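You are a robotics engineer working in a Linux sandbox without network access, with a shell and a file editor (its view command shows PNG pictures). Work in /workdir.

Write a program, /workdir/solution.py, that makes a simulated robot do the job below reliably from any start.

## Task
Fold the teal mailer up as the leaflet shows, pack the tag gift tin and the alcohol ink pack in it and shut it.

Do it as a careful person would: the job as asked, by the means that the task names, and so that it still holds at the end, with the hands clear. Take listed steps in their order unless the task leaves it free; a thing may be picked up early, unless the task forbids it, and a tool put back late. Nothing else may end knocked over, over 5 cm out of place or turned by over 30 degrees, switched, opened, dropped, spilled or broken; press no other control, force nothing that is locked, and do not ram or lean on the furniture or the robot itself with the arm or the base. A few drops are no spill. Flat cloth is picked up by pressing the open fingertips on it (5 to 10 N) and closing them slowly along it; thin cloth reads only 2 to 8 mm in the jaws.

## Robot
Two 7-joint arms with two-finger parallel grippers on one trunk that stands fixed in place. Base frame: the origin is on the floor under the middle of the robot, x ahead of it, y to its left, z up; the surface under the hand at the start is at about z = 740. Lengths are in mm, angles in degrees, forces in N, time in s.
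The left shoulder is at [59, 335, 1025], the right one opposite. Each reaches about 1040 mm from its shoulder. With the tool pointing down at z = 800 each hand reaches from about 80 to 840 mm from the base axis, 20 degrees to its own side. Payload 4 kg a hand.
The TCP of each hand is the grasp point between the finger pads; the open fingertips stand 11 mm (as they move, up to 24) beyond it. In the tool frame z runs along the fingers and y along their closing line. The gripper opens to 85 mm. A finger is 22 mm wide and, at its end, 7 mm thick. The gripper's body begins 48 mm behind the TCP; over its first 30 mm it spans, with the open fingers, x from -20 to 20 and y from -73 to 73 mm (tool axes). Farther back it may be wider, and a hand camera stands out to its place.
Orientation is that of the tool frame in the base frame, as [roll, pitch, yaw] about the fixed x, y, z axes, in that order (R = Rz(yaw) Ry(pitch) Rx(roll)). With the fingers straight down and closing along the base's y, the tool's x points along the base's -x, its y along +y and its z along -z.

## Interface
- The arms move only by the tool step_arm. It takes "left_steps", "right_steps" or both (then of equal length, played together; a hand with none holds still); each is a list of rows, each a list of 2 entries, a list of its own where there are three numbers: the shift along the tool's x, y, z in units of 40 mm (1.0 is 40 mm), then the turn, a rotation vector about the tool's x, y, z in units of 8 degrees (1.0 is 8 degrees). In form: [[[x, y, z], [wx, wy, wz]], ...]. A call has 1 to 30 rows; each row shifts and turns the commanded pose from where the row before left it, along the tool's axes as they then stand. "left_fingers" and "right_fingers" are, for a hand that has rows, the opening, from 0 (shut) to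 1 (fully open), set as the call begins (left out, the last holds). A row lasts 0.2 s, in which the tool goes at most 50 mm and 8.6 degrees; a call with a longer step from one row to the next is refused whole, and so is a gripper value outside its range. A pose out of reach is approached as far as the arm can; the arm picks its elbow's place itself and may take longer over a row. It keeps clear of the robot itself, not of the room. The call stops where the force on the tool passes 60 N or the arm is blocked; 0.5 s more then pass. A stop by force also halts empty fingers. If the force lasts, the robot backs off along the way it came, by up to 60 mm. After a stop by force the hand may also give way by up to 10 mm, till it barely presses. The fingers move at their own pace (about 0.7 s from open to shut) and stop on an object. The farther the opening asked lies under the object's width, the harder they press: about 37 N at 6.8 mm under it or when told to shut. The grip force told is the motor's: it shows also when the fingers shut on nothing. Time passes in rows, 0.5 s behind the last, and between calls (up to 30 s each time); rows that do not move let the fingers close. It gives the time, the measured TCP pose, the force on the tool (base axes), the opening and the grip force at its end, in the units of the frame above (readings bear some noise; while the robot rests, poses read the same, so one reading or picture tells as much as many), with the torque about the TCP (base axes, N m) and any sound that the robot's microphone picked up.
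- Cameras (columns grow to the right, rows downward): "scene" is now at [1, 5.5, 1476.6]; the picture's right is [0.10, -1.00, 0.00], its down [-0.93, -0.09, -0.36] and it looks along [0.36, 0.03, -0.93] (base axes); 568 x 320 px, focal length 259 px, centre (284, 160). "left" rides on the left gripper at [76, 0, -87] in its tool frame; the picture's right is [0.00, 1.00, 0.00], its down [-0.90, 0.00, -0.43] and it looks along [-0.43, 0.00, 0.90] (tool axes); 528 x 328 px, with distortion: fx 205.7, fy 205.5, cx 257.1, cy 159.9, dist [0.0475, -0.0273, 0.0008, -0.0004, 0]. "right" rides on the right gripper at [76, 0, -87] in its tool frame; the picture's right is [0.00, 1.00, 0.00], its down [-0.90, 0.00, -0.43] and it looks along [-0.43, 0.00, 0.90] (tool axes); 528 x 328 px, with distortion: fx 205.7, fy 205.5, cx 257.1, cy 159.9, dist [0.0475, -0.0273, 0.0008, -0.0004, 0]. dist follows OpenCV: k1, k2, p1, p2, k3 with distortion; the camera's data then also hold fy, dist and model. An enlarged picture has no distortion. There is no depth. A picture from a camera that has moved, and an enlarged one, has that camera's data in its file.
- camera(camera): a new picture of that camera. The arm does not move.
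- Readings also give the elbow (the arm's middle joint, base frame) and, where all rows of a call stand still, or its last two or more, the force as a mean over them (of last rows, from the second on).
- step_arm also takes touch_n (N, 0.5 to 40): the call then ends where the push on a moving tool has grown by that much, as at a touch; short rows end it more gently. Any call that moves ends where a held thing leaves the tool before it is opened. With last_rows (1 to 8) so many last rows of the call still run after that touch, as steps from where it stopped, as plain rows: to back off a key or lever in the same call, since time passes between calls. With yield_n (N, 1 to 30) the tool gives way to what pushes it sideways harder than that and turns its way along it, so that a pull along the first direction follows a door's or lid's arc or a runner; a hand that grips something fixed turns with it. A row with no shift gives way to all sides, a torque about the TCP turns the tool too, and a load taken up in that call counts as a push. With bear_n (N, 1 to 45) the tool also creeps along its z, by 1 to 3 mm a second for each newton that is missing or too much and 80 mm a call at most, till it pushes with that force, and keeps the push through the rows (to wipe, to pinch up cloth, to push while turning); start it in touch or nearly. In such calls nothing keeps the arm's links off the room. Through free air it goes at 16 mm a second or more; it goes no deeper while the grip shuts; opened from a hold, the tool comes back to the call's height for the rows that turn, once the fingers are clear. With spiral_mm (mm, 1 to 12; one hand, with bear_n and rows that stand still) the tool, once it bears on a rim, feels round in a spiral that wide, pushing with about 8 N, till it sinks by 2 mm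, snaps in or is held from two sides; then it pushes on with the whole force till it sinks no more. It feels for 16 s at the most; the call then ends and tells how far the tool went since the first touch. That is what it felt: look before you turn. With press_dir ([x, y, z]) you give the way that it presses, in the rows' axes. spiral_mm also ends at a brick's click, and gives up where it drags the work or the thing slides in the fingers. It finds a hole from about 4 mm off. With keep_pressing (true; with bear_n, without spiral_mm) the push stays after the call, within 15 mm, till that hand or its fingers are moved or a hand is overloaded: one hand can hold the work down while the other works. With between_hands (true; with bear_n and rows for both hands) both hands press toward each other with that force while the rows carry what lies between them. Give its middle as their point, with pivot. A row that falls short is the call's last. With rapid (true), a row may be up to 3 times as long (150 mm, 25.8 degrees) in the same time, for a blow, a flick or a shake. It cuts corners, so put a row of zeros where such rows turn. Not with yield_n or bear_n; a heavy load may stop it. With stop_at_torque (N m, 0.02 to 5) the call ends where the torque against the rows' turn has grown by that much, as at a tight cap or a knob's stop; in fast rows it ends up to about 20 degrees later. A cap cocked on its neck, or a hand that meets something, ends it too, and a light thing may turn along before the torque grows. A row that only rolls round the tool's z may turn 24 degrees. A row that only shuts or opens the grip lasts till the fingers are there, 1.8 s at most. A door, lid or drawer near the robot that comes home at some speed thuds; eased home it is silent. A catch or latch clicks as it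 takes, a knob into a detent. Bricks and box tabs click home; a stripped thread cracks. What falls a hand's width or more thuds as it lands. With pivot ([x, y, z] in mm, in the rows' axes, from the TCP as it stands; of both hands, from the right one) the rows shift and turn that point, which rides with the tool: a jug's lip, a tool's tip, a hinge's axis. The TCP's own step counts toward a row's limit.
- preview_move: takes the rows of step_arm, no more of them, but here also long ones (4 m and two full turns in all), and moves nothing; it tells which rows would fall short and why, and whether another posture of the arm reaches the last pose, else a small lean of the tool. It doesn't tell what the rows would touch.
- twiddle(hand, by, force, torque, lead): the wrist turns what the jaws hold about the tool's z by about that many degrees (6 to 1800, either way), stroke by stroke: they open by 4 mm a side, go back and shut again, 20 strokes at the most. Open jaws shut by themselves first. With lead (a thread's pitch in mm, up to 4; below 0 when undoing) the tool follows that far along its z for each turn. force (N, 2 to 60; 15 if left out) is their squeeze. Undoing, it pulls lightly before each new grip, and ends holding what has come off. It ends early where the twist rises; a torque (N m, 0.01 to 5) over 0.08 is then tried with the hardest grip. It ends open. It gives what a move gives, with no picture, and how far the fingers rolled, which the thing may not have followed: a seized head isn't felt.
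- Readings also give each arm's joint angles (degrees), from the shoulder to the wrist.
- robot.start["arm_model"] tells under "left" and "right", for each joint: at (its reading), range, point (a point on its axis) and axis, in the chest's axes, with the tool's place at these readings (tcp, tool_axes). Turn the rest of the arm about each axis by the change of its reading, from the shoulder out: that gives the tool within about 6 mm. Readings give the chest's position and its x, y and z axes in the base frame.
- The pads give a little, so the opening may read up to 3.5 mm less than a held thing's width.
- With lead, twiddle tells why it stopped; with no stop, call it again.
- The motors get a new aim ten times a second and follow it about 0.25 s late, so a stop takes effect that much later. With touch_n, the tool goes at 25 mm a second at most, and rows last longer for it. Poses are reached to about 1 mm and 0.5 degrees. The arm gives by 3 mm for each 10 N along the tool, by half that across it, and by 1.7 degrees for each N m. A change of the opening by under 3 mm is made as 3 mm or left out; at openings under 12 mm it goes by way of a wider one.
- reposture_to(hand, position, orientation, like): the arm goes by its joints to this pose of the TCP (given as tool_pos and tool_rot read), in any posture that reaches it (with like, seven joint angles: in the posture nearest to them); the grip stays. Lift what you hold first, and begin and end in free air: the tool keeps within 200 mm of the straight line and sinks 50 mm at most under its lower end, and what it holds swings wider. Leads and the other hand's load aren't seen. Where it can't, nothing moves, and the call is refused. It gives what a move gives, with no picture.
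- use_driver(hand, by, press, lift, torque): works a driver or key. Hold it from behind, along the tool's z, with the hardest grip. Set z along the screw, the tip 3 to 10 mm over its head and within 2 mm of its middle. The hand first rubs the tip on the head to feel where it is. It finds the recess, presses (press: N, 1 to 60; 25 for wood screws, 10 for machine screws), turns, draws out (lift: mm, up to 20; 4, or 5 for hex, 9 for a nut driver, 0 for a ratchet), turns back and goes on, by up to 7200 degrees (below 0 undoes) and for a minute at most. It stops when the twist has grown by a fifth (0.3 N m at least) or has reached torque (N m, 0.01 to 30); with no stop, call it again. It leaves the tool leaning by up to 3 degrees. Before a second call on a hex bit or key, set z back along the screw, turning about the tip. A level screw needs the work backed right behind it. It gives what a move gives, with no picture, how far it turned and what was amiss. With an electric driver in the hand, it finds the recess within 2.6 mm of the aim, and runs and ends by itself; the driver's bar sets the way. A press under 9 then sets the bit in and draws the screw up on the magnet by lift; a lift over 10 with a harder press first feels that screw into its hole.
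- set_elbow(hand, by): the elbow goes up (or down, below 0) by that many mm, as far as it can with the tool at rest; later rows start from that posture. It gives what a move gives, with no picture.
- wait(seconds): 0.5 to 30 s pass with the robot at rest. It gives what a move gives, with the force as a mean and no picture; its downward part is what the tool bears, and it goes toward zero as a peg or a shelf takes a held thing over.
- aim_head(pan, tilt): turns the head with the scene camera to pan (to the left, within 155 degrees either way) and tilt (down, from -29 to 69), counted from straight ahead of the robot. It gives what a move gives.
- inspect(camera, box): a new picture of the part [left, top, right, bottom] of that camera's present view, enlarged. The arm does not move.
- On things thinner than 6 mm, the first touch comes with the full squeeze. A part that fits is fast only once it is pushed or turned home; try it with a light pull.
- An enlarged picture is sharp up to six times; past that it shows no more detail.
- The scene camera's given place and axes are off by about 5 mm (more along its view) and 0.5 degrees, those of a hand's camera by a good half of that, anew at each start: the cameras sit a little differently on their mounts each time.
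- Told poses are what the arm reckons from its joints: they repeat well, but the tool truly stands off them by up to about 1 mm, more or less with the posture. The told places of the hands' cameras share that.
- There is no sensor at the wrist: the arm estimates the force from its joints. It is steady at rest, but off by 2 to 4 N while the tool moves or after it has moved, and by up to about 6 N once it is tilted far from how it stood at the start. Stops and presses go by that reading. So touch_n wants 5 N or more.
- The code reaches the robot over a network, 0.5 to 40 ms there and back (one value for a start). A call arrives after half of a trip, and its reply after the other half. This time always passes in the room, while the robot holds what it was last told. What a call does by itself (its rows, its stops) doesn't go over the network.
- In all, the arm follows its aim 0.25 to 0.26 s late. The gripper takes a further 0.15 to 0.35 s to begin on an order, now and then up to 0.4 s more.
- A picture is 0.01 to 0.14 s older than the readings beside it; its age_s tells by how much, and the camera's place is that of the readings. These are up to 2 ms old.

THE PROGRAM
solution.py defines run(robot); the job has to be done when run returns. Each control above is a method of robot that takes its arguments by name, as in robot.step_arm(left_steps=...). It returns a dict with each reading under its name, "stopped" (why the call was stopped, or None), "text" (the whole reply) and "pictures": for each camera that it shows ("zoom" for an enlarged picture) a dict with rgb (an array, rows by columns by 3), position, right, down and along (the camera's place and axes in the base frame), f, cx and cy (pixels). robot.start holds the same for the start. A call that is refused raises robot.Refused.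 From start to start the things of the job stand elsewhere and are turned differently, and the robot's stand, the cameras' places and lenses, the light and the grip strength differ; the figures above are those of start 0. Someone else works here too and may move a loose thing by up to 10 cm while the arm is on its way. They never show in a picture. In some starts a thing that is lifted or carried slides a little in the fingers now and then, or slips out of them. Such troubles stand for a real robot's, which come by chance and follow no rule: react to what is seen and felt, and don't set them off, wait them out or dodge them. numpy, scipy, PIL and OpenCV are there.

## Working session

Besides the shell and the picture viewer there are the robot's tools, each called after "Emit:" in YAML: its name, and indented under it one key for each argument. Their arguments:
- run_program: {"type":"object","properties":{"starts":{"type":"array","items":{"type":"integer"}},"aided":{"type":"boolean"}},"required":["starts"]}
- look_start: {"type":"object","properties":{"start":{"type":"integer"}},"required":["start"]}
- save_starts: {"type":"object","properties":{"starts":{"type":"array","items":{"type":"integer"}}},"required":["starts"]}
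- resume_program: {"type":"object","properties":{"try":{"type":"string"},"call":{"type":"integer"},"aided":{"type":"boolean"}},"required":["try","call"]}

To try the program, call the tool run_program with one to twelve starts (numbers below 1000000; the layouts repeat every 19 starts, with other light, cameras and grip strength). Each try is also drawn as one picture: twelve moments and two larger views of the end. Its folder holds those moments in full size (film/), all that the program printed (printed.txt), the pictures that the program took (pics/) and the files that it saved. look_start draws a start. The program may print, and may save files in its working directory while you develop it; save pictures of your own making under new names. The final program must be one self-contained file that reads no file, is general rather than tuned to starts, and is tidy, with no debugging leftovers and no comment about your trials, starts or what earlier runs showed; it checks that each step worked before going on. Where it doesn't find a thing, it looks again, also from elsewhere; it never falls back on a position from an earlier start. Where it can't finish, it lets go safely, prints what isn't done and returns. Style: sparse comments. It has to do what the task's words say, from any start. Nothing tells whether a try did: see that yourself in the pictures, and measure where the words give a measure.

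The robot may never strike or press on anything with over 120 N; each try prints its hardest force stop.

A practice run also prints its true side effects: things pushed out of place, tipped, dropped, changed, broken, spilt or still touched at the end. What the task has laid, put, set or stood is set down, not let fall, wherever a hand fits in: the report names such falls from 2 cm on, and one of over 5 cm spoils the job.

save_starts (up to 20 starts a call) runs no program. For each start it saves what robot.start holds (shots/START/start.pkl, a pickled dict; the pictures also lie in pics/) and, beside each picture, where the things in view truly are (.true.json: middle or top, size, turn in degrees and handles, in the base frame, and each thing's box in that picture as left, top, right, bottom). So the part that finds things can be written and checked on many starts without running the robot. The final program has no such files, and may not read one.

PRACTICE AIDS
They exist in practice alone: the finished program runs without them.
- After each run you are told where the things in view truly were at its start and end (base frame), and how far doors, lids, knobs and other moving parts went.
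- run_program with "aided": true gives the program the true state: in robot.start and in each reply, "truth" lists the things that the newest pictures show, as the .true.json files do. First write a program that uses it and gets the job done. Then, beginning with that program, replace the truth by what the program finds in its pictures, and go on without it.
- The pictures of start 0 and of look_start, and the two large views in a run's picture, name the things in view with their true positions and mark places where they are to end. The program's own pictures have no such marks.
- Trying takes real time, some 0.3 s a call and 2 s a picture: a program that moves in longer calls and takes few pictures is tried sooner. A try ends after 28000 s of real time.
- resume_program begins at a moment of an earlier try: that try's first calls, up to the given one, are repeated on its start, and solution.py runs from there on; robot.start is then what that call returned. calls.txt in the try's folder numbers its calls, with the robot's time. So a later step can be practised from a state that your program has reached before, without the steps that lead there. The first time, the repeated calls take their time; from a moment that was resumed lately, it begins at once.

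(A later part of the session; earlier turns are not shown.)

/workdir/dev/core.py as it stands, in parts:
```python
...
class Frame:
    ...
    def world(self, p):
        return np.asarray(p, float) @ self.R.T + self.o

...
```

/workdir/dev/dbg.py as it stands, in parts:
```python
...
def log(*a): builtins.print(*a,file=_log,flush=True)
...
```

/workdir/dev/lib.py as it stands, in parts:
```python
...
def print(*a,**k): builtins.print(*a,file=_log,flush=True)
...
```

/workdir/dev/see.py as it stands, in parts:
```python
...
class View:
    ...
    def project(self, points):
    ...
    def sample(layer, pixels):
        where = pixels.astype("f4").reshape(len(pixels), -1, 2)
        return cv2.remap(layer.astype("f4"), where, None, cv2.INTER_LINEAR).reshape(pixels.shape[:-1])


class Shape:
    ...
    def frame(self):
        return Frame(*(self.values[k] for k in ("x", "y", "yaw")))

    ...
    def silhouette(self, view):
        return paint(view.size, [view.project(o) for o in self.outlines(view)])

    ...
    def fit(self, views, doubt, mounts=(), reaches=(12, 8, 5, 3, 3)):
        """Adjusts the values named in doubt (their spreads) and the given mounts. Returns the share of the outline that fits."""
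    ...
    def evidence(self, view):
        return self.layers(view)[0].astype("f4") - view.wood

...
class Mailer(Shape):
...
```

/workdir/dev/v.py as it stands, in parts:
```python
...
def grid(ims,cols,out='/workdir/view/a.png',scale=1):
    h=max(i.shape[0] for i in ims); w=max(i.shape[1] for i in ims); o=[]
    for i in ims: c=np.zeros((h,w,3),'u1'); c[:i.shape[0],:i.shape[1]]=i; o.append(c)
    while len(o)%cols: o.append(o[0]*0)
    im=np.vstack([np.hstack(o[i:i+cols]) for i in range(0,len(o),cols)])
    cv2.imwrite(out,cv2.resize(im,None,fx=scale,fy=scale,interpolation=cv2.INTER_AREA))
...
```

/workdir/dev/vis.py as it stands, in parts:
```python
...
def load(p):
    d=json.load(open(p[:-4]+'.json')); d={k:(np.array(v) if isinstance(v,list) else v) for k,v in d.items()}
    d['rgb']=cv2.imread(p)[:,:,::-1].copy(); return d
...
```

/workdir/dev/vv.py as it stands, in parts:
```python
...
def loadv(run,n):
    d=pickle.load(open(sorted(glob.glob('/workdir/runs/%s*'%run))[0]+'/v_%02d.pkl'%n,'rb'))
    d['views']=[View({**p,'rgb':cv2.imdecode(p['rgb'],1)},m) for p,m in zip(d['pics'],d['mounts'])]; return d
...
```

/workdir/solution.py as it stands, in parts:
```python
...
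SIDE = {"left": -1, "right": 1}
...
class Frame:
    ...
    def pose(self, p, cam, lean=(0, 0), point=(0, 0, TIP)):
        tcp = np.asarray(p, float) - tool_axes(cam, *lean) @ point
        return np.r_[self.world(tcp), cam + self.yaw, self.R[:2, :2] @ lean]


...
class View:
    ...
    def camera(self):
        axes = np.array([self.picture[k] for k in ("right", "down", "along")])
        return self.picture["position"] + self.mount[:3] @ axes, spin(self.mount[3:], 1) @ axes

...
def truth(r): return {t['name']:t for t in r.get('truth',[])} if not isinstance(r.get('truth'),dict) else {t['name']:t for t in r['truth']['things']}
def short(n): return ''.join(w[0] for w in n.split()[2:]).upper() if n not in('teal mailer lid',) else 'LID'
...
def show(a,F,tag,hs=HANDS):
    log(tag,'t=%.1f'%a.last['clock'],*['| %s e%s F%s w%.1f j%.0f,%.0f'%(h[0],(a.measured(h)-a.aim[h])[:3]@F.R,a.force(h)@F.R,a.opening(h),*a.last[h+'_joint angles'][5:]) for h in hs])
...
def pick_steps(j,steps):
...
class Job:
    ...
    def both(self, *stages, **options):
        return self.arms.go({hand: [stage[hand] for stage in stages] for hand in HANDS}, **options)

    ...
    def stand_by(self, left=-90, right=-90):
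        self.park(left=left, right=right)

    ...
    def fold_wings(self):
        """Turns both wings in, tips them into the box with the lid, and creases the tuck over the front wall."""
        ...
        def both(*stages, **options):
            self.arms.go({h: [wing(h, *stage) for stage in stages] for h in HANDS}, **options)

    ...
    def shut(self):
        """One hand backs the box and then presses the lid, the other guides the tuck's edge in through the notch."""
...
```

```bash
cd /workdir; grep -A26 "== the left ears" runs/080_start11/log.txt | cut -c1-200; cat dev/vv.py
```

```text
== the left ears t=341.4
  V28 t=348 q0.95 (466 2 -88.7) err -1 1 0.3
hold t=351.8 | r e[-1.2  1.3  7.2] F[ 0.1 -2.1 14.4] w0.0 j26,65
   J left [-26  34 -38  93   0  62  90] el [ 265  439 1375]
  set_elbow t=353.1 1.5 s [ 1.3 -1.2 -1.  -0.2  0.  -0. ]
   J left [-14  30 -18  94 -13  63 101] el [ 261  385 1390]
  pinch left back ear 2.9
   J left [-21  55 -30 103 -33  33 121] el [ 377  459 1269]
  set_elbow t=361.0 1.4 s [ 0.9 -1.2 -0.4 -0.4  0.  -0. ]
   J left [-13  52 -16 103 -48  39 133] el [ 380  408 1287]
   J left [-22  51 -32 118 -75  16 148] el [ 360  460 1290]
  set_elbow t=363.9 1.6 s [ 1.  -0.9 -0.5 -0.2  0.2  0.1]
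   J left [ -7  46  -9 119 -86  33 154] el [ 361  371 1316]
 >> over t=373.7 LBE=144 LID=-6 RFE=85 M[0.9 0.9 2. ] y-89 t0 | l e[0.4 0.4 0.1] F[-2.9 -4.4 -2.2]
  reposture 7.7 s
   J left [  6  11 -18 105   4  65  63] el [ 139  328 1438]
  pinch left front ear 2.9
 >> over t=405.8 LBE=84 LFE=148 LID=-1.0 M[ 0.9 -0.   2. ] y-88 t0 | l e[2.  0.7 0.2] F[ 2.5 -0.6  1.2]
  V29 t=421 q0.95 (464 2 -88.5) err -1 1 -0.5 LFE=-1/86 LBE=87/83
STUCK the left front ear panel stands at -1 degrees
  V30 t=430 q0.93 (465 2 -88.2) err -0 1 -0.2
hold t=433.6 | r e[-1.4  1.9  6.2] F[ 0.5 -1.6 13.5] w0.0 j26,65
  pinch left front ear 0.0
STUCK the left front ear is not between the fingers
  V31 t=452 q0.95 (465 1 -88.3) err -0 0 -0.3
hold t=455.4 | r e[-1.   0.8  6.3] F[-0.1 -3.2 16.2] w0.0 j27,65
  pinch left front ear 0.0
# vv.py RUN n [n...]: overlays of the fitted model
exec(open('/workdir/dev/v.py').read())
def loadv(run,n):
    d=pickle.load(open(sorted(glob.glob('/workdir/runs/%s*'%run))[0]+'/v_%02d.pkl'%n,'rb'))
    d['views']=[View({**p,'rgb':cv2.imdecode(p['rgb'],1)},m) for p,m in zip(d['pics'],d['mounts'])]; return d
NAMES={'front':'front wall','back':'back wall','lid':'lid','tuck':'tuck flap'}
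for _h in HANDS: NAMES.update({_h+' '+a:_h+' '+b for a,b in (('front ear','front ear'),('back ear','back ear'),('wing','lid wing'),('wall','outer wall'),('top','wall top'),('inner','inner wall'))})
def tvals(d):
    t=d['truth']; v={n:t['teal mailer '+k]['now'] for n,k in NAMES.items() if 'teal mailer '+k in t}
    if 'teal mailer' in t: m=t['teal mailer']; v.update(x=m['centre'][0],y=m['centre'][1],yaw=m['yaw'])
    return v
if __name__=='__main__' and len(sys.argv)>2:
    ims=[]
    for n in sys.argv[2:]:
        d=loadv(sys.argv[1],int(n)); M=Mailer(); M.values.update(d['values'])
        for v in d['views']:
            im=overlay(M,v,1.5 if v.size[1]<600 else 1); s=min(790/im.shape[1],490/im.shape[0]); ims.append(cv2.resize(im,None,fx=s,fy=s,interpolation=cv2.INTER_AREA))
    grid(ims,2 if len(ims)<5 else 3,scale=1 if len(ims)<5 else .75)
```

```bash
cd /workdir; cat dev/v.py; python3 dev/vv.py 080_start11 29
```

```text
import sys,os,json,pickle,glob,time
exec(open('/workdir/dev/core.py').read()+open('/workdir/dev/see.py').read())
np.set_printoptions(precision=2,suppress=True,linewidth=200)
def loadpic(p):
    d=json.load(open(p[:-4]+'.json')); d={k:(np.array(v) if isinstance(v,list) else v) for k,v in d.items()}
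    d['rgb']=cv2.imread(p)[:,:,::-1].copy(); return d
def true(i):
    t={}
    for c in ('scene','left','right'):
        d=json.load(open('/workdir/shots/%d/pics/000_%s.true.json'%(i,c))); d=d if isinstance(d,list) else d['things']
        t.update({x['name']:x for x in d})
    return t
def overlay(shape,v,k=2,reach=3):
    im=cv2.resize(v.picture['rgb'][:,:,::-1],None,fx=k,fy=k,interpolation=cv2.INTER_CUBIC)
    for o in shape.outlines(v): cv2.polylines(im,[np.round(((v.project(o)+.5)*k-.5)*8).astype('i4')],True,(0,0,255),1,cv2.LINE_AA,3)
    for p in shape.edges(v,reach)[2]: cv2.circle(im,tuple(np.round(((p+.5)*k-.5)*8).astype(int)),10,(0,255,255),-1,cv2.LINE_AA,3)
    return im
def grid(ims,cols,out='/workdir/view/a.png',scale=1):
    h=max(i.shape[0] for i in ims); w=max(i.shape[1] for i in ims); o=[]
    for i in ims: c=np.zeros((h,w,3),'u1'); c[:i.shape[0],:i.shape[1]]=i; o.append(c)
    while len(o)%cols: o.append(o[0]*0)
    im=np.vstack([np.hstack(o[i:i+cols]) for i in range(0,len(o),cols)])
    cv2.imwrite(out,cv2.resize(im,None,fx=scale,fy=scale,interpolation=cv2.INTER_AREA))
def classes(v):
    im=np.zeros(v.size+(3,),'u1'); im[v.wood]=(60,140,200); im[v.teal]=(160,160,0); return im
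```

View /workdir/view/a.png

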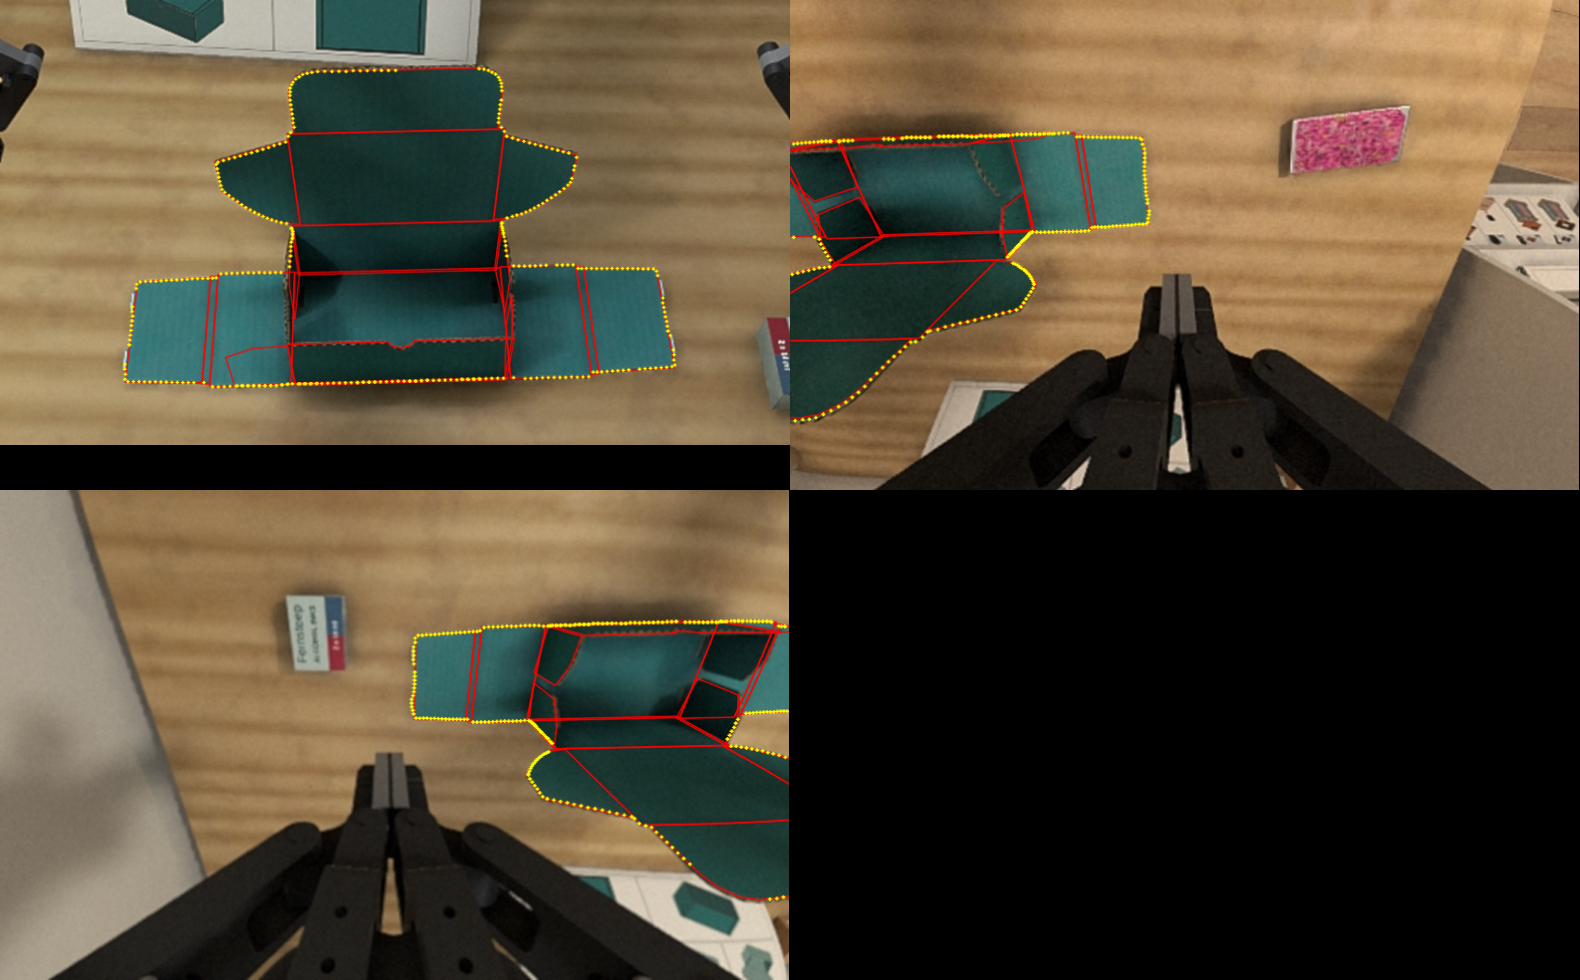

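```bash
cd /workdir; cat > /tmp/t.py <<'EOF'
import sys; sys.argv=sys.argv[:1]
exec(open('/workdir/dev/vv.py').read())
import re
for run in sorted(glob.glob('/workdir/runs/080*')):
    for l in open(run+'/log.txt'):
        m=re.match(r'  V(\d+) .*(LFE|RFE)=(-?\d+)/(8\d)',l)
        if not m: continue
        d=loadv(run.split('/')[-1],int(m[1])); M=Mailer(); M.values.update(d['values']); h='left' if m[2]=='LFE' else 'right'
        ev=[M.evidence(v) for v in d['views']]
        for e in ('front','back'):
            name=h+' '+e+' ear'; keep=M.values[name]; sc=[]
            for a in (-21,-12,0,12,30,45,60,75,90):
                M.values[name]=a; sc.append(sum((x*M.silhouette(v)).sum() for v,x in zip(d['views'],ev)))
            M.values[name]=keep
            print(run[-8:],m[1],name,(np.array(sc)-sc[-1]).astype(int))
EOF
python3 /tmp/t.py | head -40
```

```text
0_start1 26 right front ear [-530 -307    0    0    0    0    0    0    0]
0_start1 26 right back ear [-1688 -1685 -1504 -1273  -834  -461  -272   -90     0]
0_start1 28 left front ear [-1022  -555   -14    -1     0     0     0     0     0]
0_start1 28 left back ear [-1915 -1955 -1784 -1513 -1020  -624  -360  -121     0]
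_start11 27 right front ear [-573 -284   -5    0    0    0    0    0    0]
_start11 27 right back ear [-1669 -1618 -1395 -1172  -735  -425  -226   -45     0]
_start11 29 left front ear [-702 -325   -1    0    0    0    0    0    0]
_start11 29 left back ear [-1884 -1887 -1717 -1464  -980  -625  -375  -154     0]
_start12 28 right front ear [-564 -294   -7    0    0    0    0    0    0]
_start12 28 right back ear [-1642 -1586 -1397 -1174  -731  -432  -238   -67     0]
_start12 30 left front ear [-717 -344   -2   -1    0    0    0    0    0]
_start12 30 left back ear [-1856 -1858 -1662 -1408  -933  -583  -342  -122     0]
0_start4 23 right front ear [-807 -444    9  -23  -18  -14   -8   -4    0]
0_start4 23 right back ear [-1656 -1623 -1428 -1225  -811  -477  -291  -120     0]
0_start4 25 left front ear [-1057  -609    -7   -16   -10    -7    -3    -4     0]
0_start4 25 left back ear [-1748 -1823 -1647 -1413  -965  -569  -335  -132     0]
0_start6 30 right front ear [-539 -250   -1   -1    0    0    0    0    0]
0_start6 30 right back ear [-1652 -1617 -1427 -1207  -791  -449  -265   -94     0]
0_start6 32 left front ear [-1135  -657     4   -16   -13    -9    -9    -4     0]
0_start6 32 left back ear [-1803 -1804 -1620 -1359  -892  -532  -279   -78     0]
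0_start7 24 right front ear [-529 -263    0    0    0    0    0    0    0]
0_start7 24 right back ear [-1674 -1658 -1475 -1256  -833  -484  -296  -109     0]
0_start7 26 left front ear [-1015  -573    -5   -10    -3     2     2     0     0]
0_start7 26 left back ear [-1866 -1876 -1685 -1448  -977  -587  -374  -155     0]
0_start8 21 right front ear [-602 -301    0    0    0    0    0    0    0]
0_start8 21 right back ear [-1689 -1670 -1475 -1256  -823  -465  -292  -108     0]
0_start8 23 left front ear [-994 -559  -16    1    1    1    0    0    0]
0_start8 23 left back ear [-1879 -1892 -1690 -1454  -995  -597  -369  -139     0]
0_start9 28 right front ear [-585 -325    0    0    0    0    0    0    0]
0_start9 28 right back ear [-1785 -1759 -1581 -1353  -954  -567  -329  -127     0]
0_start9 30 left front ear [-580 -335   -1   -1    0    0    0    0    0]
0_start9 30 left back ear [-1901 -1929 -1780 -1550 -1145  -733  -435  -181     0]
```

```bash
cd /workdir; cat > /tmp/t.py <<'EOF'
import sys; sys.argv=sys.argv[:1]
exec(open('/workdir/dev/vv.py').read())
d=loadv('080_start11',29); name='left front ear'
for first in (0,1):
    M=Mailer(); M.values.update(d['known'])
    if first: t0=time.time(); print(M.fit(d['views'],dict(x=6,y=6,yaw=3),reaches=(12,8,5)),time.time()-t0)
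    print({k:round(v,1) for k,v in M.values.items()})
    ev=[M.evidence(v) for v in d['views']]; sc=[]
    for a in (-21,-12,-6,-3,0,3,12,30,45,60,75,90):
        M.values[name]=a; sc.append(sum((x*M.silhouette(v)).sum() for v,x in zip(d['views'],ev)))
    print((np.array(sc)-sc[-1]).astype(int))
print({k:round(v,1) for k,v in d['values'].items()})
EOF
python3 /tmp/t.py | head -40
```

```text
{'base': 0.0, 'front': np.float64(90.7), 'back': np.float64(88.1), 'lid': np.float64(1.1), 'tuck': np.float64(-0.2), 'left front ear': 85.0, 'left back ear': 85.0, 'left wing': np.float64(-1.1), 'left wall': 0.0, 'left top': 0.0, 'left inner': 0.0, 'right front ear': np.float64(84.1), 'right back ear': np.float64(85.1), 'right wing': np.float64(0.2), 'right wall': 0.0, 'right top': 0.0, 'right inner': 0.0, 'x': np.float64(466.0), 'y': np.float64(1.9), 'yaw': np.float64(-88.7)}
[-400  -94   85   91    2    2    1    0    0    0    0    0]
0.9390386869871044 0.05946755409240723
{'base': 0.0, 'front': np.float64(90.7), 'back': np.float64(88.1), 'lid': np.float64(1.1), 'tuck': np.float64(-0.2), 'left front ear': 85.0, 'left back ear': 85.0, 'left wing': np.float64(-1.1), 'left wall': 0.0, 'left top': 0.0, 'left inner': 0.0, 'right front ear': np.float64(84.1), 'right back ear': np.float64(85.1), 'right wing': np.float64(0.2), 'right wall': 0.0, 'right top': 0.0, 'right inner': 0.0, 'x': np.float64(464.2), 'y': np.float64(1.4), 'yaw': np.float64(-88.4)}
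[-679 -322 -135  -29    0    0    0    0    0    0    0    0]
{'base': 0.0, 'front': np.float64(90.3), 'back': np.float64(87.1), 'lid': np.float64(1.2), 'tuck': np.float64(0.8), 'left front ear': np.float64(-0.7), 'left back ear': np.float64(86.7), 'left wing': np.float64(0.5), 'left wall': 0.0, 'left top': 0.0, 'left inner': 0.0, 'right front ear': np.float64(84.1), 'right back ear': np.float64(84.8), 'right wing': np.float64(1.8), 'right wall': 0.0, 'right top': 0.0, 'right inner': 0.0, 'x': np.float64(463.9), 'y': np.float64(1.6), 'yaw': np.float64(-88.5)}
```

```bash
cd /workdir; cat > dev/exp.py <<'EOF'

def full(job,tag):
    t=truth(job.robot.camera(camera='scene')); t.update(truth(job.robot.camera(camera='left'))); t.update(truth(job.robot.camera(camera='right')))
    log(tag,' '.join('%s=%.1f'%(short(n),x['now']) for n,x in sorted(t.items()) if 'now' in x))
def run(robot):
    job=Job(robot); pick_steps(job,[('the wings',0),('shutting',0)]); self=job
    full(job,'begin'); job.fold_wings(); full(job,'wings'); job.shut(); full(job,'shut')
    for k in range(2): robot.wait(seconds=30); full(job,'wait')
    at=lambda z:{h:self.box.pose((s*90,-5,z),-90,(s*8,0)) for h,s in SIDE.items()}
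    self.both(at(130),at(80)); self.both(at(64),speed=4,rest=3); show(self.arms,self.box,'press'); full(job,'pressed')
    self.both(at(130)); self.stand_by(); full(job,'after')
    for k in range(3): robot.wait(seconds=30); full(job,'wait')
EOF
dev/mk 080_start8 wings shutting; cat dev/exp.py >> solution.py
```

```text
080_start8 t 613.7 call [['401', '613.7', 's', 'step_arm']]
```

Emit:
resume_program:
  try: "080_start8"
  call: 401
  aided: true

```text
start 8: the program crashed; ended at 664 s after 39 calls; force stops 0; side effects: order mailer lid is still touched; picture: runs/081_start8/film.png
truly, at the start (base frame, mm): teal mailer middle [404.0, 59.0, 741.0], turned -55.0 degrees; tag gift tin middle [352.0, 383.0, 748.0], turned 142.0 degrees; teal mailer inside top [408.0, 61.0, 743.0], turned -55.0 degrees; alcohol ink pack middle [450.0, -270.0, 754.0], turned -167.0 degrees; teal mailer left lid wing middle [490.0, 251.0, 741.0], turned to 0.0 degrees (shut 90.0, open 0.0); teal mailer right inner wall middle [521.0, -107.0, 741.0], turned to 0.0 degrees (shut 90.0, open 0.0); teal mailer left back ear middle [412.0, 205.0, 741.0], turned to 0.0 degrees (shut 90.0, open 0.0); teal mailer right wall top middle [500.0, -77.0, 741.0], turned to 0.0 degrees (shut 90.0, open 0.0); teal mailer right outer wall middle [478.0, -46.0, 741.0], turned to -0.0 degrees (shut 90.0, open 0.0); teal mailer right front ear middle [397.0, -87.0, 741.0], turned to -0.0 degrees (shut 90.0, open 0.0); teal mailer lid middle [552.0, 163.0, 741.0], turned to -0.0 degrees (shut 90.0, open 0.0); teal mailer back wall middle [479.0, 111.0, 741.0], turned to -0.0 degrees (shut 90.0, open 0.0); teal mailer left wall top middle [309.0, 195.0, 741.0], turned to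 0.0 degrees (shut 90.0, open 0.0); teal mailer tuck flap middle [622.0, 212.0, 741.0], turned to -0.0 degrees (shut 90.0, open 0.0); teal mailer left outer wall middle [331.0, 164.0, 741.0], turned to -0.0 degrees (shut 90.0, open 0.0); teal mailer left inner wall middle [288.0, 225.0, 741.0], turned to 0.0 degrees (shut 90.0, open 0.0)
truly, at the end (base frame, mm): teal mailer middle [332.0, -96.0, 741.0], turned 5.0 degrees; tag gift tin middle [331.0, -82.0, 779.0], turned 180.0 degrees; teal mailer inside top [332.0, -92.0, 743.0], turned 5.0 degrees; alcohol ink pack middle [331.0, -82.0, 757.0], turned -90.0 degrees; teal mailer lid middle [328.0, -50.0, 865.0], turned to 9.2 degrees (shut 90.0, open 0.0); teal mailer right lid wing middle [430.0, -59.0, 861.0], turned to 43.2 degrees (shut 90.0, open 0.0); teal mailer back wall middle [328.0, -40.0, 776.0], turned to 91.1 degrees (shut 90.0, open 0.0); teal mailer right wall top middle [422.0, -88.0, 811.0], turned to 90.2 degrees (shut 90.0, open 0.0); teal mailer right outer wall middle [425.0, -88.0, 776.0], turned to 89.6 degrees (shut 90.0, open 0.0); teal mailer right front ear middle [425.0, -120.0, 775.0], turned to 89.5 degrees (shut 90.0, open 0.0); teal mailer right inner wall middle [418.0, -88.0, 777.0], turned to 89.2 degrees (shut 90.0, open 0.0); teal mailer tuck flap middle [330.0, -72.0, 947.0], turned to 13.0 degrees (shut 90.0, open 0.0); teal mailer left lid wing middle [232.0, -78.0, 861.0], turned to 51.6 degrees (shut 90.0, open 0.0); teal mailer left back ear middle [239.0, -72.0, 774.0], turned to 87.5 degrees (shut 90.0, open 0.0); teal mailer left inner wall middle [227.0, -104.0, 808.0], turned to 92.7 degrees (shut 90.0, open 0.0); teal mailer front wall middle [337.0, -152.0,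 776.0], turned to 89.6 degrees (shut 90.0, open 0.0)
truly, parts that move: teal mailer left lid wing turns from 90 (shut) to 0 (open) degrees: 0 at the start, 0 to 95.1 on the way, 51.6 at the end; teal mailer right inner wall turns from 90 (shut) to 0 (open) degrees: 0 at the start, 0 to 154.3 on the way, 89.2 at the end; teal mailer left back ear turns from 90 (shut) to 0 (open) degrees: 0 at the start, -33.3 to 145.1 on the way, 87.5 at the end; teal mailer right wall top turns from 90 (shut) to 0 (open) degrees: 0 at the start, -0.3 to 90.3 on the way, 90.2 at the end; teal mailer right outer wall turns from 90 (shut) to 0 (open) degrees: -0 at the start, -1.5 to 90.4 on the way, 89.6 at the end; teal mailer right front ear turns from 90 (shut) to 0 (open) degrees: -0 at the start, -42.7 to 148.1 on the way, 89.5 at the end; teal mailer lid turns from 90 (shut) to 0 (open) degrees: -0 at the start, -7.8 to 18.5 on the way, 9.2 at the end; teal mailer back wall turns from 90 (shut) to 0 (open) degrees: -0 at the start, -0 to 149.5 on the way, 91.1 at the end
Traceback (most recent call last):
  File "solution.py", line 1268, in run
    full(job,'begin'); job.fold_wings(); full(job,'wings'); job.shut(); full(job,'shut')
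                                                            ~~~~~~~~^^
  File "solution.py", line 1212, in shut
    self.locate(scans={"lid": (50, 89), "tuck": (0, 75)})
    ~~~~~~~~~~~^^^^^^^^^^^^^^^^^^^^^^^^^^^^^^^^^^^^^^^^^^
  File "solution.py", line 609, in locate
    raise Stuck("the mailer is not seen where and how it should be")
<run_path>.Stuck: the mailer is not seen where and how it should be
```

```bash
cd /workdir; dev/lg - "^(begin|wings|shut|wait|press|after)|STUCK|TEXT| >>"
```

```text
#### 081_start8
begin BW=88.2 FW=88.3 LBE=85.2 LFE=85.3 LIW=83.0 LLW=-0.0 LOW=51.3 LWT=33.8 LID=-1.2 RFE=89.5 RIW=90.9 RLW=1.0 ROW=89.6 RWT=88.5 TF=-0.1
 >> 34 t=627.7 BW=89 FW=88 LFE=88 LIW=113 LLW=95 LOW=54 LWT=5 LID=16 RLW=93 ROW=90 M[0.7 -8.2 1.] y-91 t0 | l e[2.5 5.7 13.6] F[1.4 6.1 21.6] | r e[0.1 3.7 12.9] F[1.4 5.6 24.]
 >> 89 t=653.0 LFE=86 LIW=93 LLW=52 LOW=51 LWT=26 LID=13 RIW=89 RLW=37 TF=13 M[59.9 -133.7 1.] y-14 t0 | l e[0.3 0.6 1.5] F[0.6 1. 0.5] | r e[0.2 -1.4 0.8] F[-1.4 0.3 0.9]
 >> 52 t=656.6 LID=9 RLW=40 RWT=90 M[67.9 -132.6 1.] y-12 t0 | l e[-0.4 1.1 2.1] F[1.2 -0.2 0.1] | r e[0.3 -1.4 0.8] F[-1.5 0.2 0.8]
wings BW=91.1 FW=89.6 LBE=87.5 LFE=86.2 LIW=92.7 LLW=51.6 LOW=50.5 LWT=26.2 LID=9.2 RFE=89.5 RIW=89.2 RLW=43.2 ROW=89.6 RWT=90.2 TF=13.0
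    full(job,'begin'); job.fold_wings(); full(job,'wings'); job.shut(); full(job,'shut')
                                                            ~~~~~~~~^^
  File "solution.py", line 1212, in shut
    self.locate(scans={"lid": (50, 89), "tuck": (0, 75)})
    ~~~~~~~~~~~^^^^^^^^^^^^^^^^^^^^^^^^^^^^^^^^^^^^^^^^^^
  File "solution.py", line 609, in locate
    raise Stuck("the mailer is not seen where and how it should be")
<run_path>.Stuck: the mailer is not seen where and how it should be
```

```bash
cd /workdir; ls runs/081_start8 runs/081_start8/film | head -40; head -5 runs/081_start8/calls.txt; sed -n 345,405p runs/080_start8/calls.txt | awk '{printf "%s:%s:%s  ", $1,$2,$4}'; grep -A22 "== roll left" runs/080_start8/log.txt | cut -c1-200
```

```text
runs/081_start8:
calls.txt
film
film.png
log.txt
pics
printed.txt
rec.pkl
solution.py
v_01.pkl
v_02.pkl

runs/081_start8/film:
00_0s.png
01_34s.png
02_59s.png
03_95s.png
04_142s.png
05_198s.png
06_284s.png
07_351s.png
08_486s.png
09_628s.png
10_657s.png
11_664s.png
1 1.1 s aim_head
2 3.6 s step_arm
3 4.4 s step_arm
4 4.4 s camera
5 4.5 s camera
345:529.7:wait  346:532.0:step_arm  347:532.0:inspect  348:532.1:camera  349:534.2:step_arm  350:535.3:step_arm  351:537.7:step_arm  352:538.6:step_arm  353:538.6:camera  354:541.0:step_arm  355:543.4:step_arm  356:544.7:step_arm  357:544.8:camera  358:546.3:step_arm  359:546.3:camera  360:548.3:step_arm  361:549.9:step_arm  362:551.8:step_arm  363:553.9:step_arm  364:555.9:step_arm  365:562.4:step_arm  366:564.2:step_arm  367:564.2:inspect  368:564.2:camera  369:564.3:camera  370:564.7:camera  371:567.0:step_arm  372:567.0:camera  373:568.3:step_arm  374:569.9:step_arm  375:571.8:step_arm  376:573.5:step_arm  377:577.3:step_arm  378:578.6:step_arm  379:580.2:step_arm  380:581.3:step_arm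  381:583.3:step_arm  382:585.8:step_arm  383:588.1:step_arm  384:591.2:step_arm  385:591.2:inspect  386:591.3:camera  387:591.3:camera  388:591.6:camera  389:593.8:step_arm  390:593.9:camera  391:595.2:step_arm  392:596.5:step_arm  393:598.6:step_arm  394:600.4:step_arm  395:604.7:step_arm  396:606.0:step_arm  397:607.5:step_arm  398:608.9:step_arm  399:610.8:step_arm  400:613.0:step_arm  401:613.7:step_arm  402:613.7:inspect  403:613.8:camera  404:613.8:camera  405:616.0:step_arm  == roll left t=532.0
  landed [-1.8  0.6  3.4] -4.0
 >> press t=538.6 LBE=90 LFE=90 LIW=97 LOW=90 LWT=16 M[ 0.4 -2.4  1. ] y-91 t0 | l e[1.1 0.6 6.8] F[-0.   0.5 10. ]
 >> 93 t=544.7 LIW=127 LWT=46 M[-3.6  0.5  1. ] y-91 t0 | l e[0.1 1.8 6.4] F[-0.5  0.2 11. ] | r e[ 4.1  0.3 -0.1] F[ 0.3 -2.1  0. ]
  TEXT t=546.3 heard: click, click
 >> 95 t=546.3 BW=89 LIW=99 LWT=82 M[-3.6  0.5  1. ] y-91 t0 | l e[1.4 1.5 9.4] F[ 0.1 -1.9 17.8] | r e[ 1.5 -0.8  1.3] F[-5.6 -3.2  0.3]
  V39 t=564 q0.92 (477 4 -90.4) err 2 1 0.6 LFE=90/90 LOW=90/90 LWT=90/88
== packing the alcohol ink pack t=564.2
  item alcohol ink pack [ 459.  -339.1] 180 err [2.  1.9] -0
  grip 54.5 19.0
  grip 54.5 18.9
down 4 t=580.2 | r e[ 0.7 -1.3  1.4] F[-2.7 -1.2  0.5] w54.5 j51,115
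down 1 t=581.3 | r e[ 0.5 -1.1  4.1] F[-1.5 -2.5  6.3] w54.5 j51,115
  V40 t=591 q0.80 (477 4 -90.6) err 2 1 0.4
== packing the tag gift tin t=591.2
  item tag gift tin [351.7 386. ] 142 err [-0.3  3. ] -0
  grip 56.8 19.9
  grip 56.8 19.4
down 32 t=607.5 | l e[-0.1  0.8  2.7] F[0.6 0.9 2.8] w56.8 j43,36
  V41 t=614 q0.85 (478 4 -90.5) err 2 1 0.5
== the wings t=613.7
  pinch left wing 3.2
  pinch right wing 2.8
```

View /workdir/runs/081_start8/film.png

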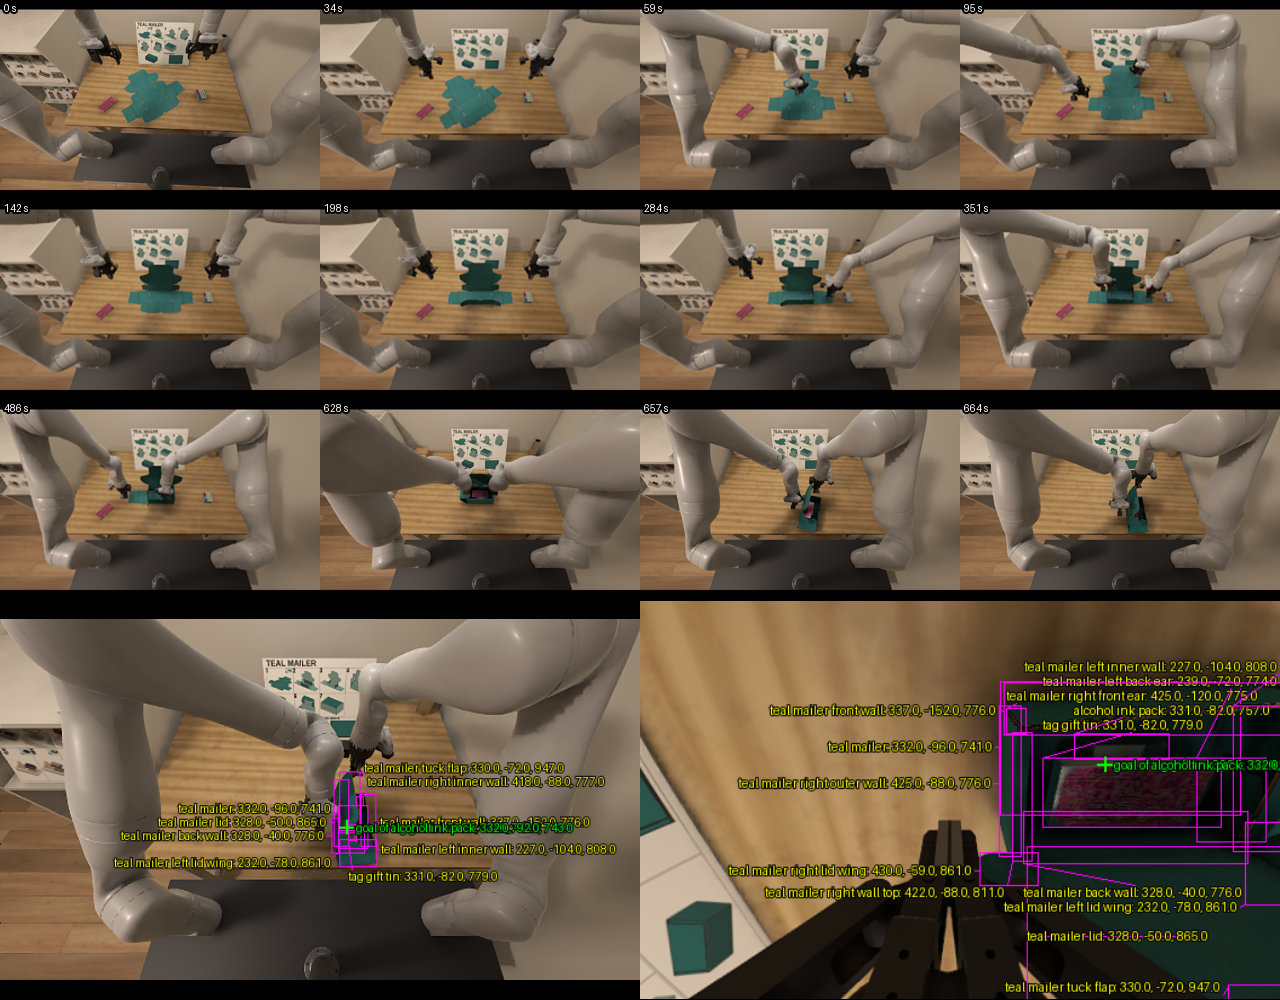

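```bash
cd /workdir; cat > /tmp/t.py <<'EOF'
import sys; sys.argv=sys.argv[:1]
exec(open('/workdir/dev/vv.py').read())
import re
ims=[]
for run in sorted(glob.glob('/workdir/runs/080*')+glob.glob('/workdir/runs/075*')):
    L=open(run+'/log.txt').read()
    if '== the wings' not in L: continue
    n=[int(re.findall(r'  V(\d+) ',L[:L.index(k)])[-1]) for k in ('== packing the alc','== packing the tag','== the wings')]
    s=run[-11:]
    for k in n:
        d=loadv(run.split('/')[-1],k); M=Mailer(); M.values.update(d['values']); v=d['views'][0]
        pts=M.frame.world(np.mgrid[-80:81:2,-50:51:2,68:69][...,0].transpose(1,2,0)); px=v.project(pts)
        rgb=v.picture['rgb'].astype('f4')+4
        s+=' | nonteal %.2f pink %.2f pale %.2f'%(v.sample(~v.teal,px).mean(),v.sample(v.pink,px).mean(),v.sample((rgb[...,0]>.85*rgb[...,1])&(rgb[...,0]>22),px).mean())
        if len(ims)<12:
            a,b=px.reshape(-1,2).min(0).astype(int)-25,px.reshape(-1,2).max(0).astype(int)+25
            im=v.picture['rgb'][a[1]:b[1],a[0]:b[0],::-1]; ims.append(cv2.resize(im,(450,260)))
    print(s)
grid(ims,3)
EOF
python3 /tmp/t.py
```

```text
/075_start0 | nonteal 0.02 pink 0.00 pale 0.00 | nonteal 0.19 pink 0.02 pale 0.16 | nonteal 0.45 pink 0.19 pale 0.41
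/075_start2 | nonteal 0.08 pink 0.00 pale 0.00 | nonteal 0.26 pink 0.02 pale 0.17 | nonteal 0.48 pink 0.30 pale 0.39
/075_start3 | nonteal 0.04 pink 0.00 pale 0.00 | nonteal 0.24 pink 0.03 pale 0.18 | nonteal 0.47 pink 0.28 pale 0.39
/075_start5 | nonteal 0.06 pink 0.00 pale 0.00 | nonteal 0.25 pink 0.03 pale 0.17 | nonteal 0.42 pink 0.21 pale 0.36
/080_start1 | nonteal 0.08 pink 0.00 pale 0.00 | nonteal 0.26 pink 0.03 pale 0.16 | nonteal 0.49 pink 0.30 pale 0.39
080_start12 | nonteal 0.05 pink 0.00 pale 0.00 | nonteal 0.22 pink 0.03 pale 0.15 | nonteal 0.47 pink 0.31 pale 0.38
/080_start4 | nonteal 0.07 pink 0.00 pale 0.00 | nonteal 0.27 pink 0.03 pale 0.19 | nonteal 0.50 pink 0.30 pale 0.41
/080_start6 | nonteal 0.06 pink 0.00 pale 0.00 | nonteal 0.23 pink 0.03 pale 0.16 | nonteal 0.47 pink 0.31 pale 0.38
/080_start8 | nonteal 0.07 pink 0.00 pale 0.00 | nonteal 0.26 pink 0.03 pale 0.17 | nonteal 0.48 pink 0.31 pale 0.40
/080_start9 | nonteal 0.15 pink 0.00 pale 0.00 | nonteal 0.34 pink 0.03 pale 0.18 | nonteal 0.56 pink 0.31 pale 0.39
```

View /workdir/view/a.png

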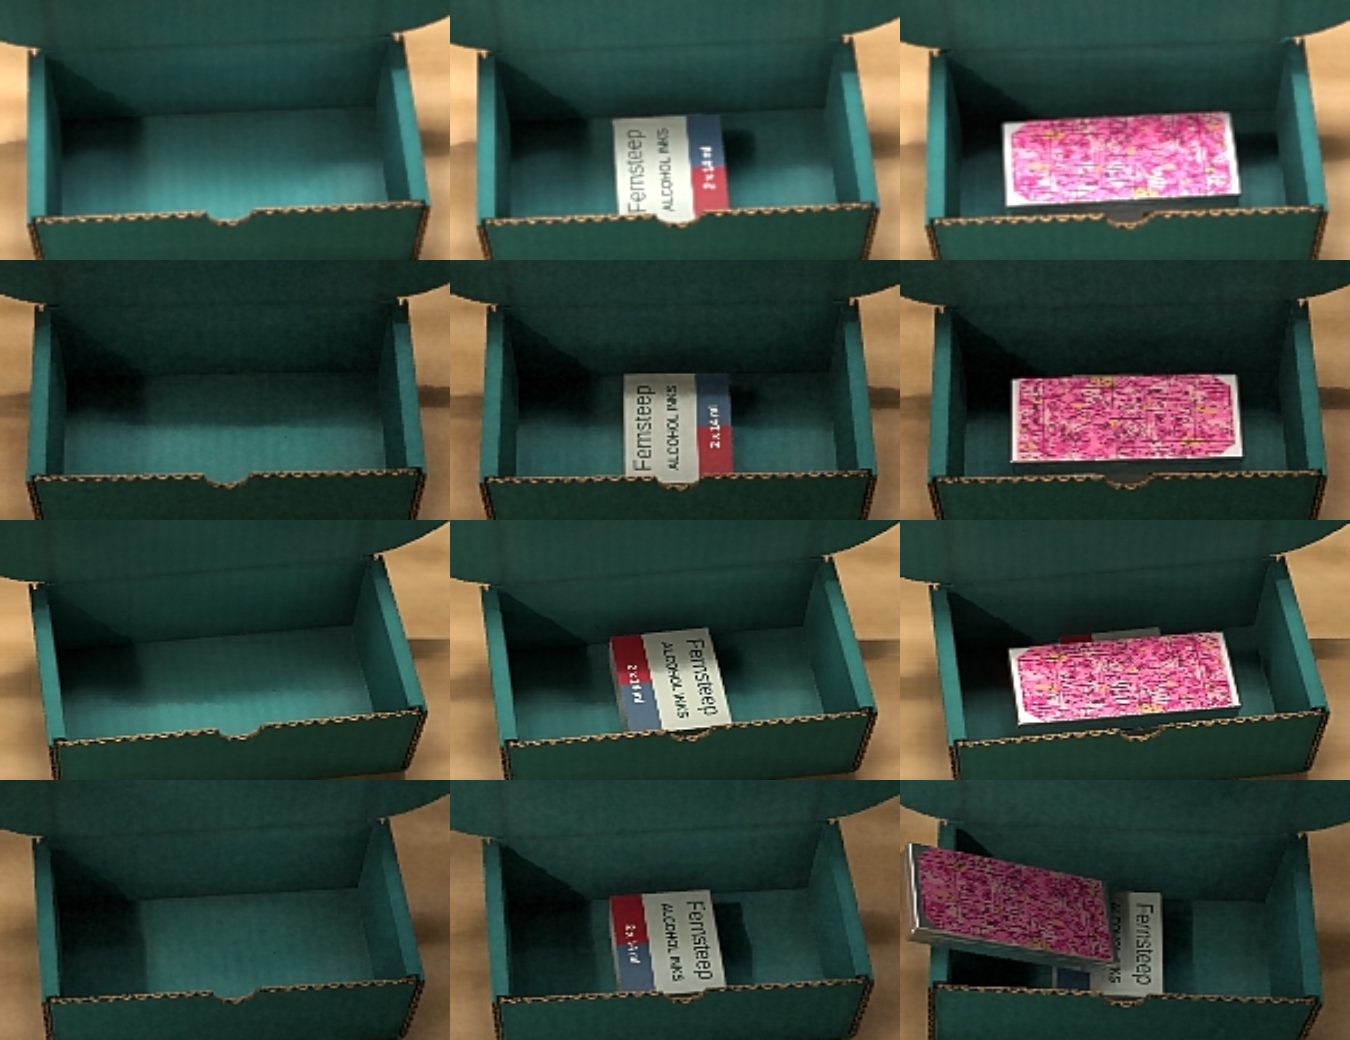

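```bash
cd /workdir; grep -A32 "== packing the tag" runs/075_start5/log.txt | cut -c1-220; cat runs/075_start5/printed.txt; tail -60 runs/075_start5/calls.txt | awk '{printf "%s:%s:%s  ", $1,$2,$4}'; python3 - <<'EOF'
import pickle,glob
for f in sorted(glob.glob('/workdir/runs/075_start5/v_*.pkl'))[-5:]:
    t=pickle.load(open(f,'rb'))['truth']
    print(f[-8:],[ (k,t[k]['centre'],t[k].get('yaw'),t[k].get('tilt')) for k in t if k in('tag gift tin','alcohol ink pack','teal mailer')])
EOF
```

```text
== packing the tag gift tin t=832.9
  item tag gift tin [541.5 351. ] 79 err [0.5 1. ] 0
  grip 56.8 30.7
  grip 56.8 31.0
down 32 t=848.9 | l e[ 3.2  1.8 18.1] F[-1.2 -2.5 24.6] w56.8 j46,45
  V53 t=856 q0.13 (477 -45 -92.2) err 4 57 0.8
  V54 t=856 q0.87 (475 -101 -92.4) err 2 1 0.6
== the wings t=856.3
  pinch left wing 2.7
  pinch right wing 2.7
  pinch left wing 3.1
  pinch right wing 3.1
 >> 34 t=874.9 BW=91 LIW=86 LLW=92 LWT=93 LID=28 RLW=92 RWT=85 M[-0.9  1.5  1. ] y-93 t0 | l e[-1.3 -0.3  3.3] F[-0.   1.   4.6] | r e[-0.9  3.1  5.2] F[-1.4 -0.7  4.2]
   J left [ 84  37  45 110 -14  22 -38] el [  92   74 1358]
   J right [ 59  21  34 134  30   5 -64] el [ 145 -200 1416]
 >> 89 t=898.8 LLW=88 LID=86 RLW=88 TF=4.9 M[-0.7 -1.5  1. ] y-91 t0 | l e[-2.6 -0.8  0.1] F[-0.6 -0.4  1.4] | r e[0.1 2.2 8.6] F[-1.1 -1.  16.1]
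 >> 52 t=902.4 FW=91 LIW=88 TF=47 M[-0.8  0.5  1. ] y-92 t0 | l e[-2.6 -3.9  2.1] F[-2.4 -6.6  3.8] | r e[-0.2  2.8  8.6] F[-1.2  0.3 14.9]
== shutting the lid t=908.7
  V55 t=909 q0.88 (475 -99 -91.4) err -0 1 0.6 BW=91/91 LID=82/80 TF=23/25 LLW=88/88 RLW=88/88 RIW=90/95
 >> in t=916.7 LWT=90 LID=39 TF=104 M[1.9 2.4 1. ] y-93 t0 | l e[-2.4 -1.2  0.2] F[-0.2 -3.3  2.3] | r e[0.9 3.6 2.1] F[-0.9  1.3 -0.7]
 >> 74 t=922.5 LID=68 TF=107 M[1.9 2.4 1. ] y-93 t0 | l e[-1.9  0.4 11.1] F[-4.6 -4.8 18.2] | r e[0.1 1.6 4. ] F[-0.6  1.   4.2]
 >> 97 t=927.9 LIW=90 LID=92 RIW=96 TF=88 M[1.9 2.4 1. ] y-93 t0 | l e[-2.1  0.7  0.7] F[-1.2  0.1 -0.7] | r e[0.1 0.7 4.3] F[ 1.5 -2.5  7.7]
  V56 t=945 q0.90 (478 -99 -92.7) err 1 2 0.3 LID=88/92 TF=88/88
== end t=945.1
586:851.2:step_arm  587:853.1:step_arm  588:855.6:step_arm  589:856.3:step_arm  590:856.3:inspect  591:856.4:camera  592:856.4:camera  593:856.9:camera  594:857.0:inspect  595:857.0:camera  596:857.0:camera  597:859.8:step_arm  598:860.9:step_arm  599:862.2:step_arm  600:864.9:step_arm  601:868.7:step_arm  602:870.2:step_arm  603:871.1:step_arm  604:873.0:step_arm  605:874.9:step_arm  606:874.9:camera  607:876.8:step_arm  608:877.9:step_arm  609:883.8:step_arm  610:885.7:step_arm  611:887.6:step_arm  612:888.8:step_arm  613:892.0:step_arm  614:893.7:step_arm  615:895.0:step_arm  616:898.8:step_arm  617:898.8:camera  618:902.4:step_arm  619:902.4:camera  620:905.9:wait  621:907.6:step_arm  622:908.7:step_arm  623:908.7:inspect  624:908.8:camera  625:908.8:camera  626:911.9:step_arm  627:912.8:step_arm  628:913.9:step_arm  629:916.7:step_arm  630:916.7:camera  631:918.2:step_arm  632:920.3:step_arm  633:922.5:step_arm  634:922.5:camera  635:926.4:step_arm  636:927.9:step_arm  637:927.9:camera  638:932.5:wait  639:934.6:step_arm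  640:936.6:step_arm  641:943.2:step_arm  642:945.1:step_arm  643:945.1:inspect  644:945.1:camera  645:945.2:camera  v_52.pkl [('teal mailer', [477.0, -41.0, 741.0], -85.0, 0), ('tag gift tin', [541.0, 350.0, 748.0], -101.0, 0), ('alcohol ink pack', [478.0, -40.0, 757.0], -175.0, 0)]
v_53.pkl [('teal mailer', [473.0, -102.0, 741.0], -93.0, 0), ('tag gift tin', [474.0, -44.0, 807.0], -84.0, 27), ('alcohol ink pack', [476.0, -99.0, 757.0], 177.0, 0)]
v_54.pkl [('teal mailer', [473.0, -102.0, 741.0], -93.0, 0), ('tag gift tin', [474.0, -44.0, 807.0], -84.0, 27), ('alcohol ink pack', [476.0, -99.0, 757.0], 177.0, 0)]
v_55.pkl [('teal mailer', [475.0, -100.0, 741.0], -92.0, 0), ('tag gift tin', [463.0, -81.0, 779.0], -88.0, 0), ('alcohol ink pack', [476.0, -98.0, 757.0], 178.0, 0)]
v_56.pkl [('teal mailer', [477.0, -101.0, 741.0], -93.0, 0)]
```

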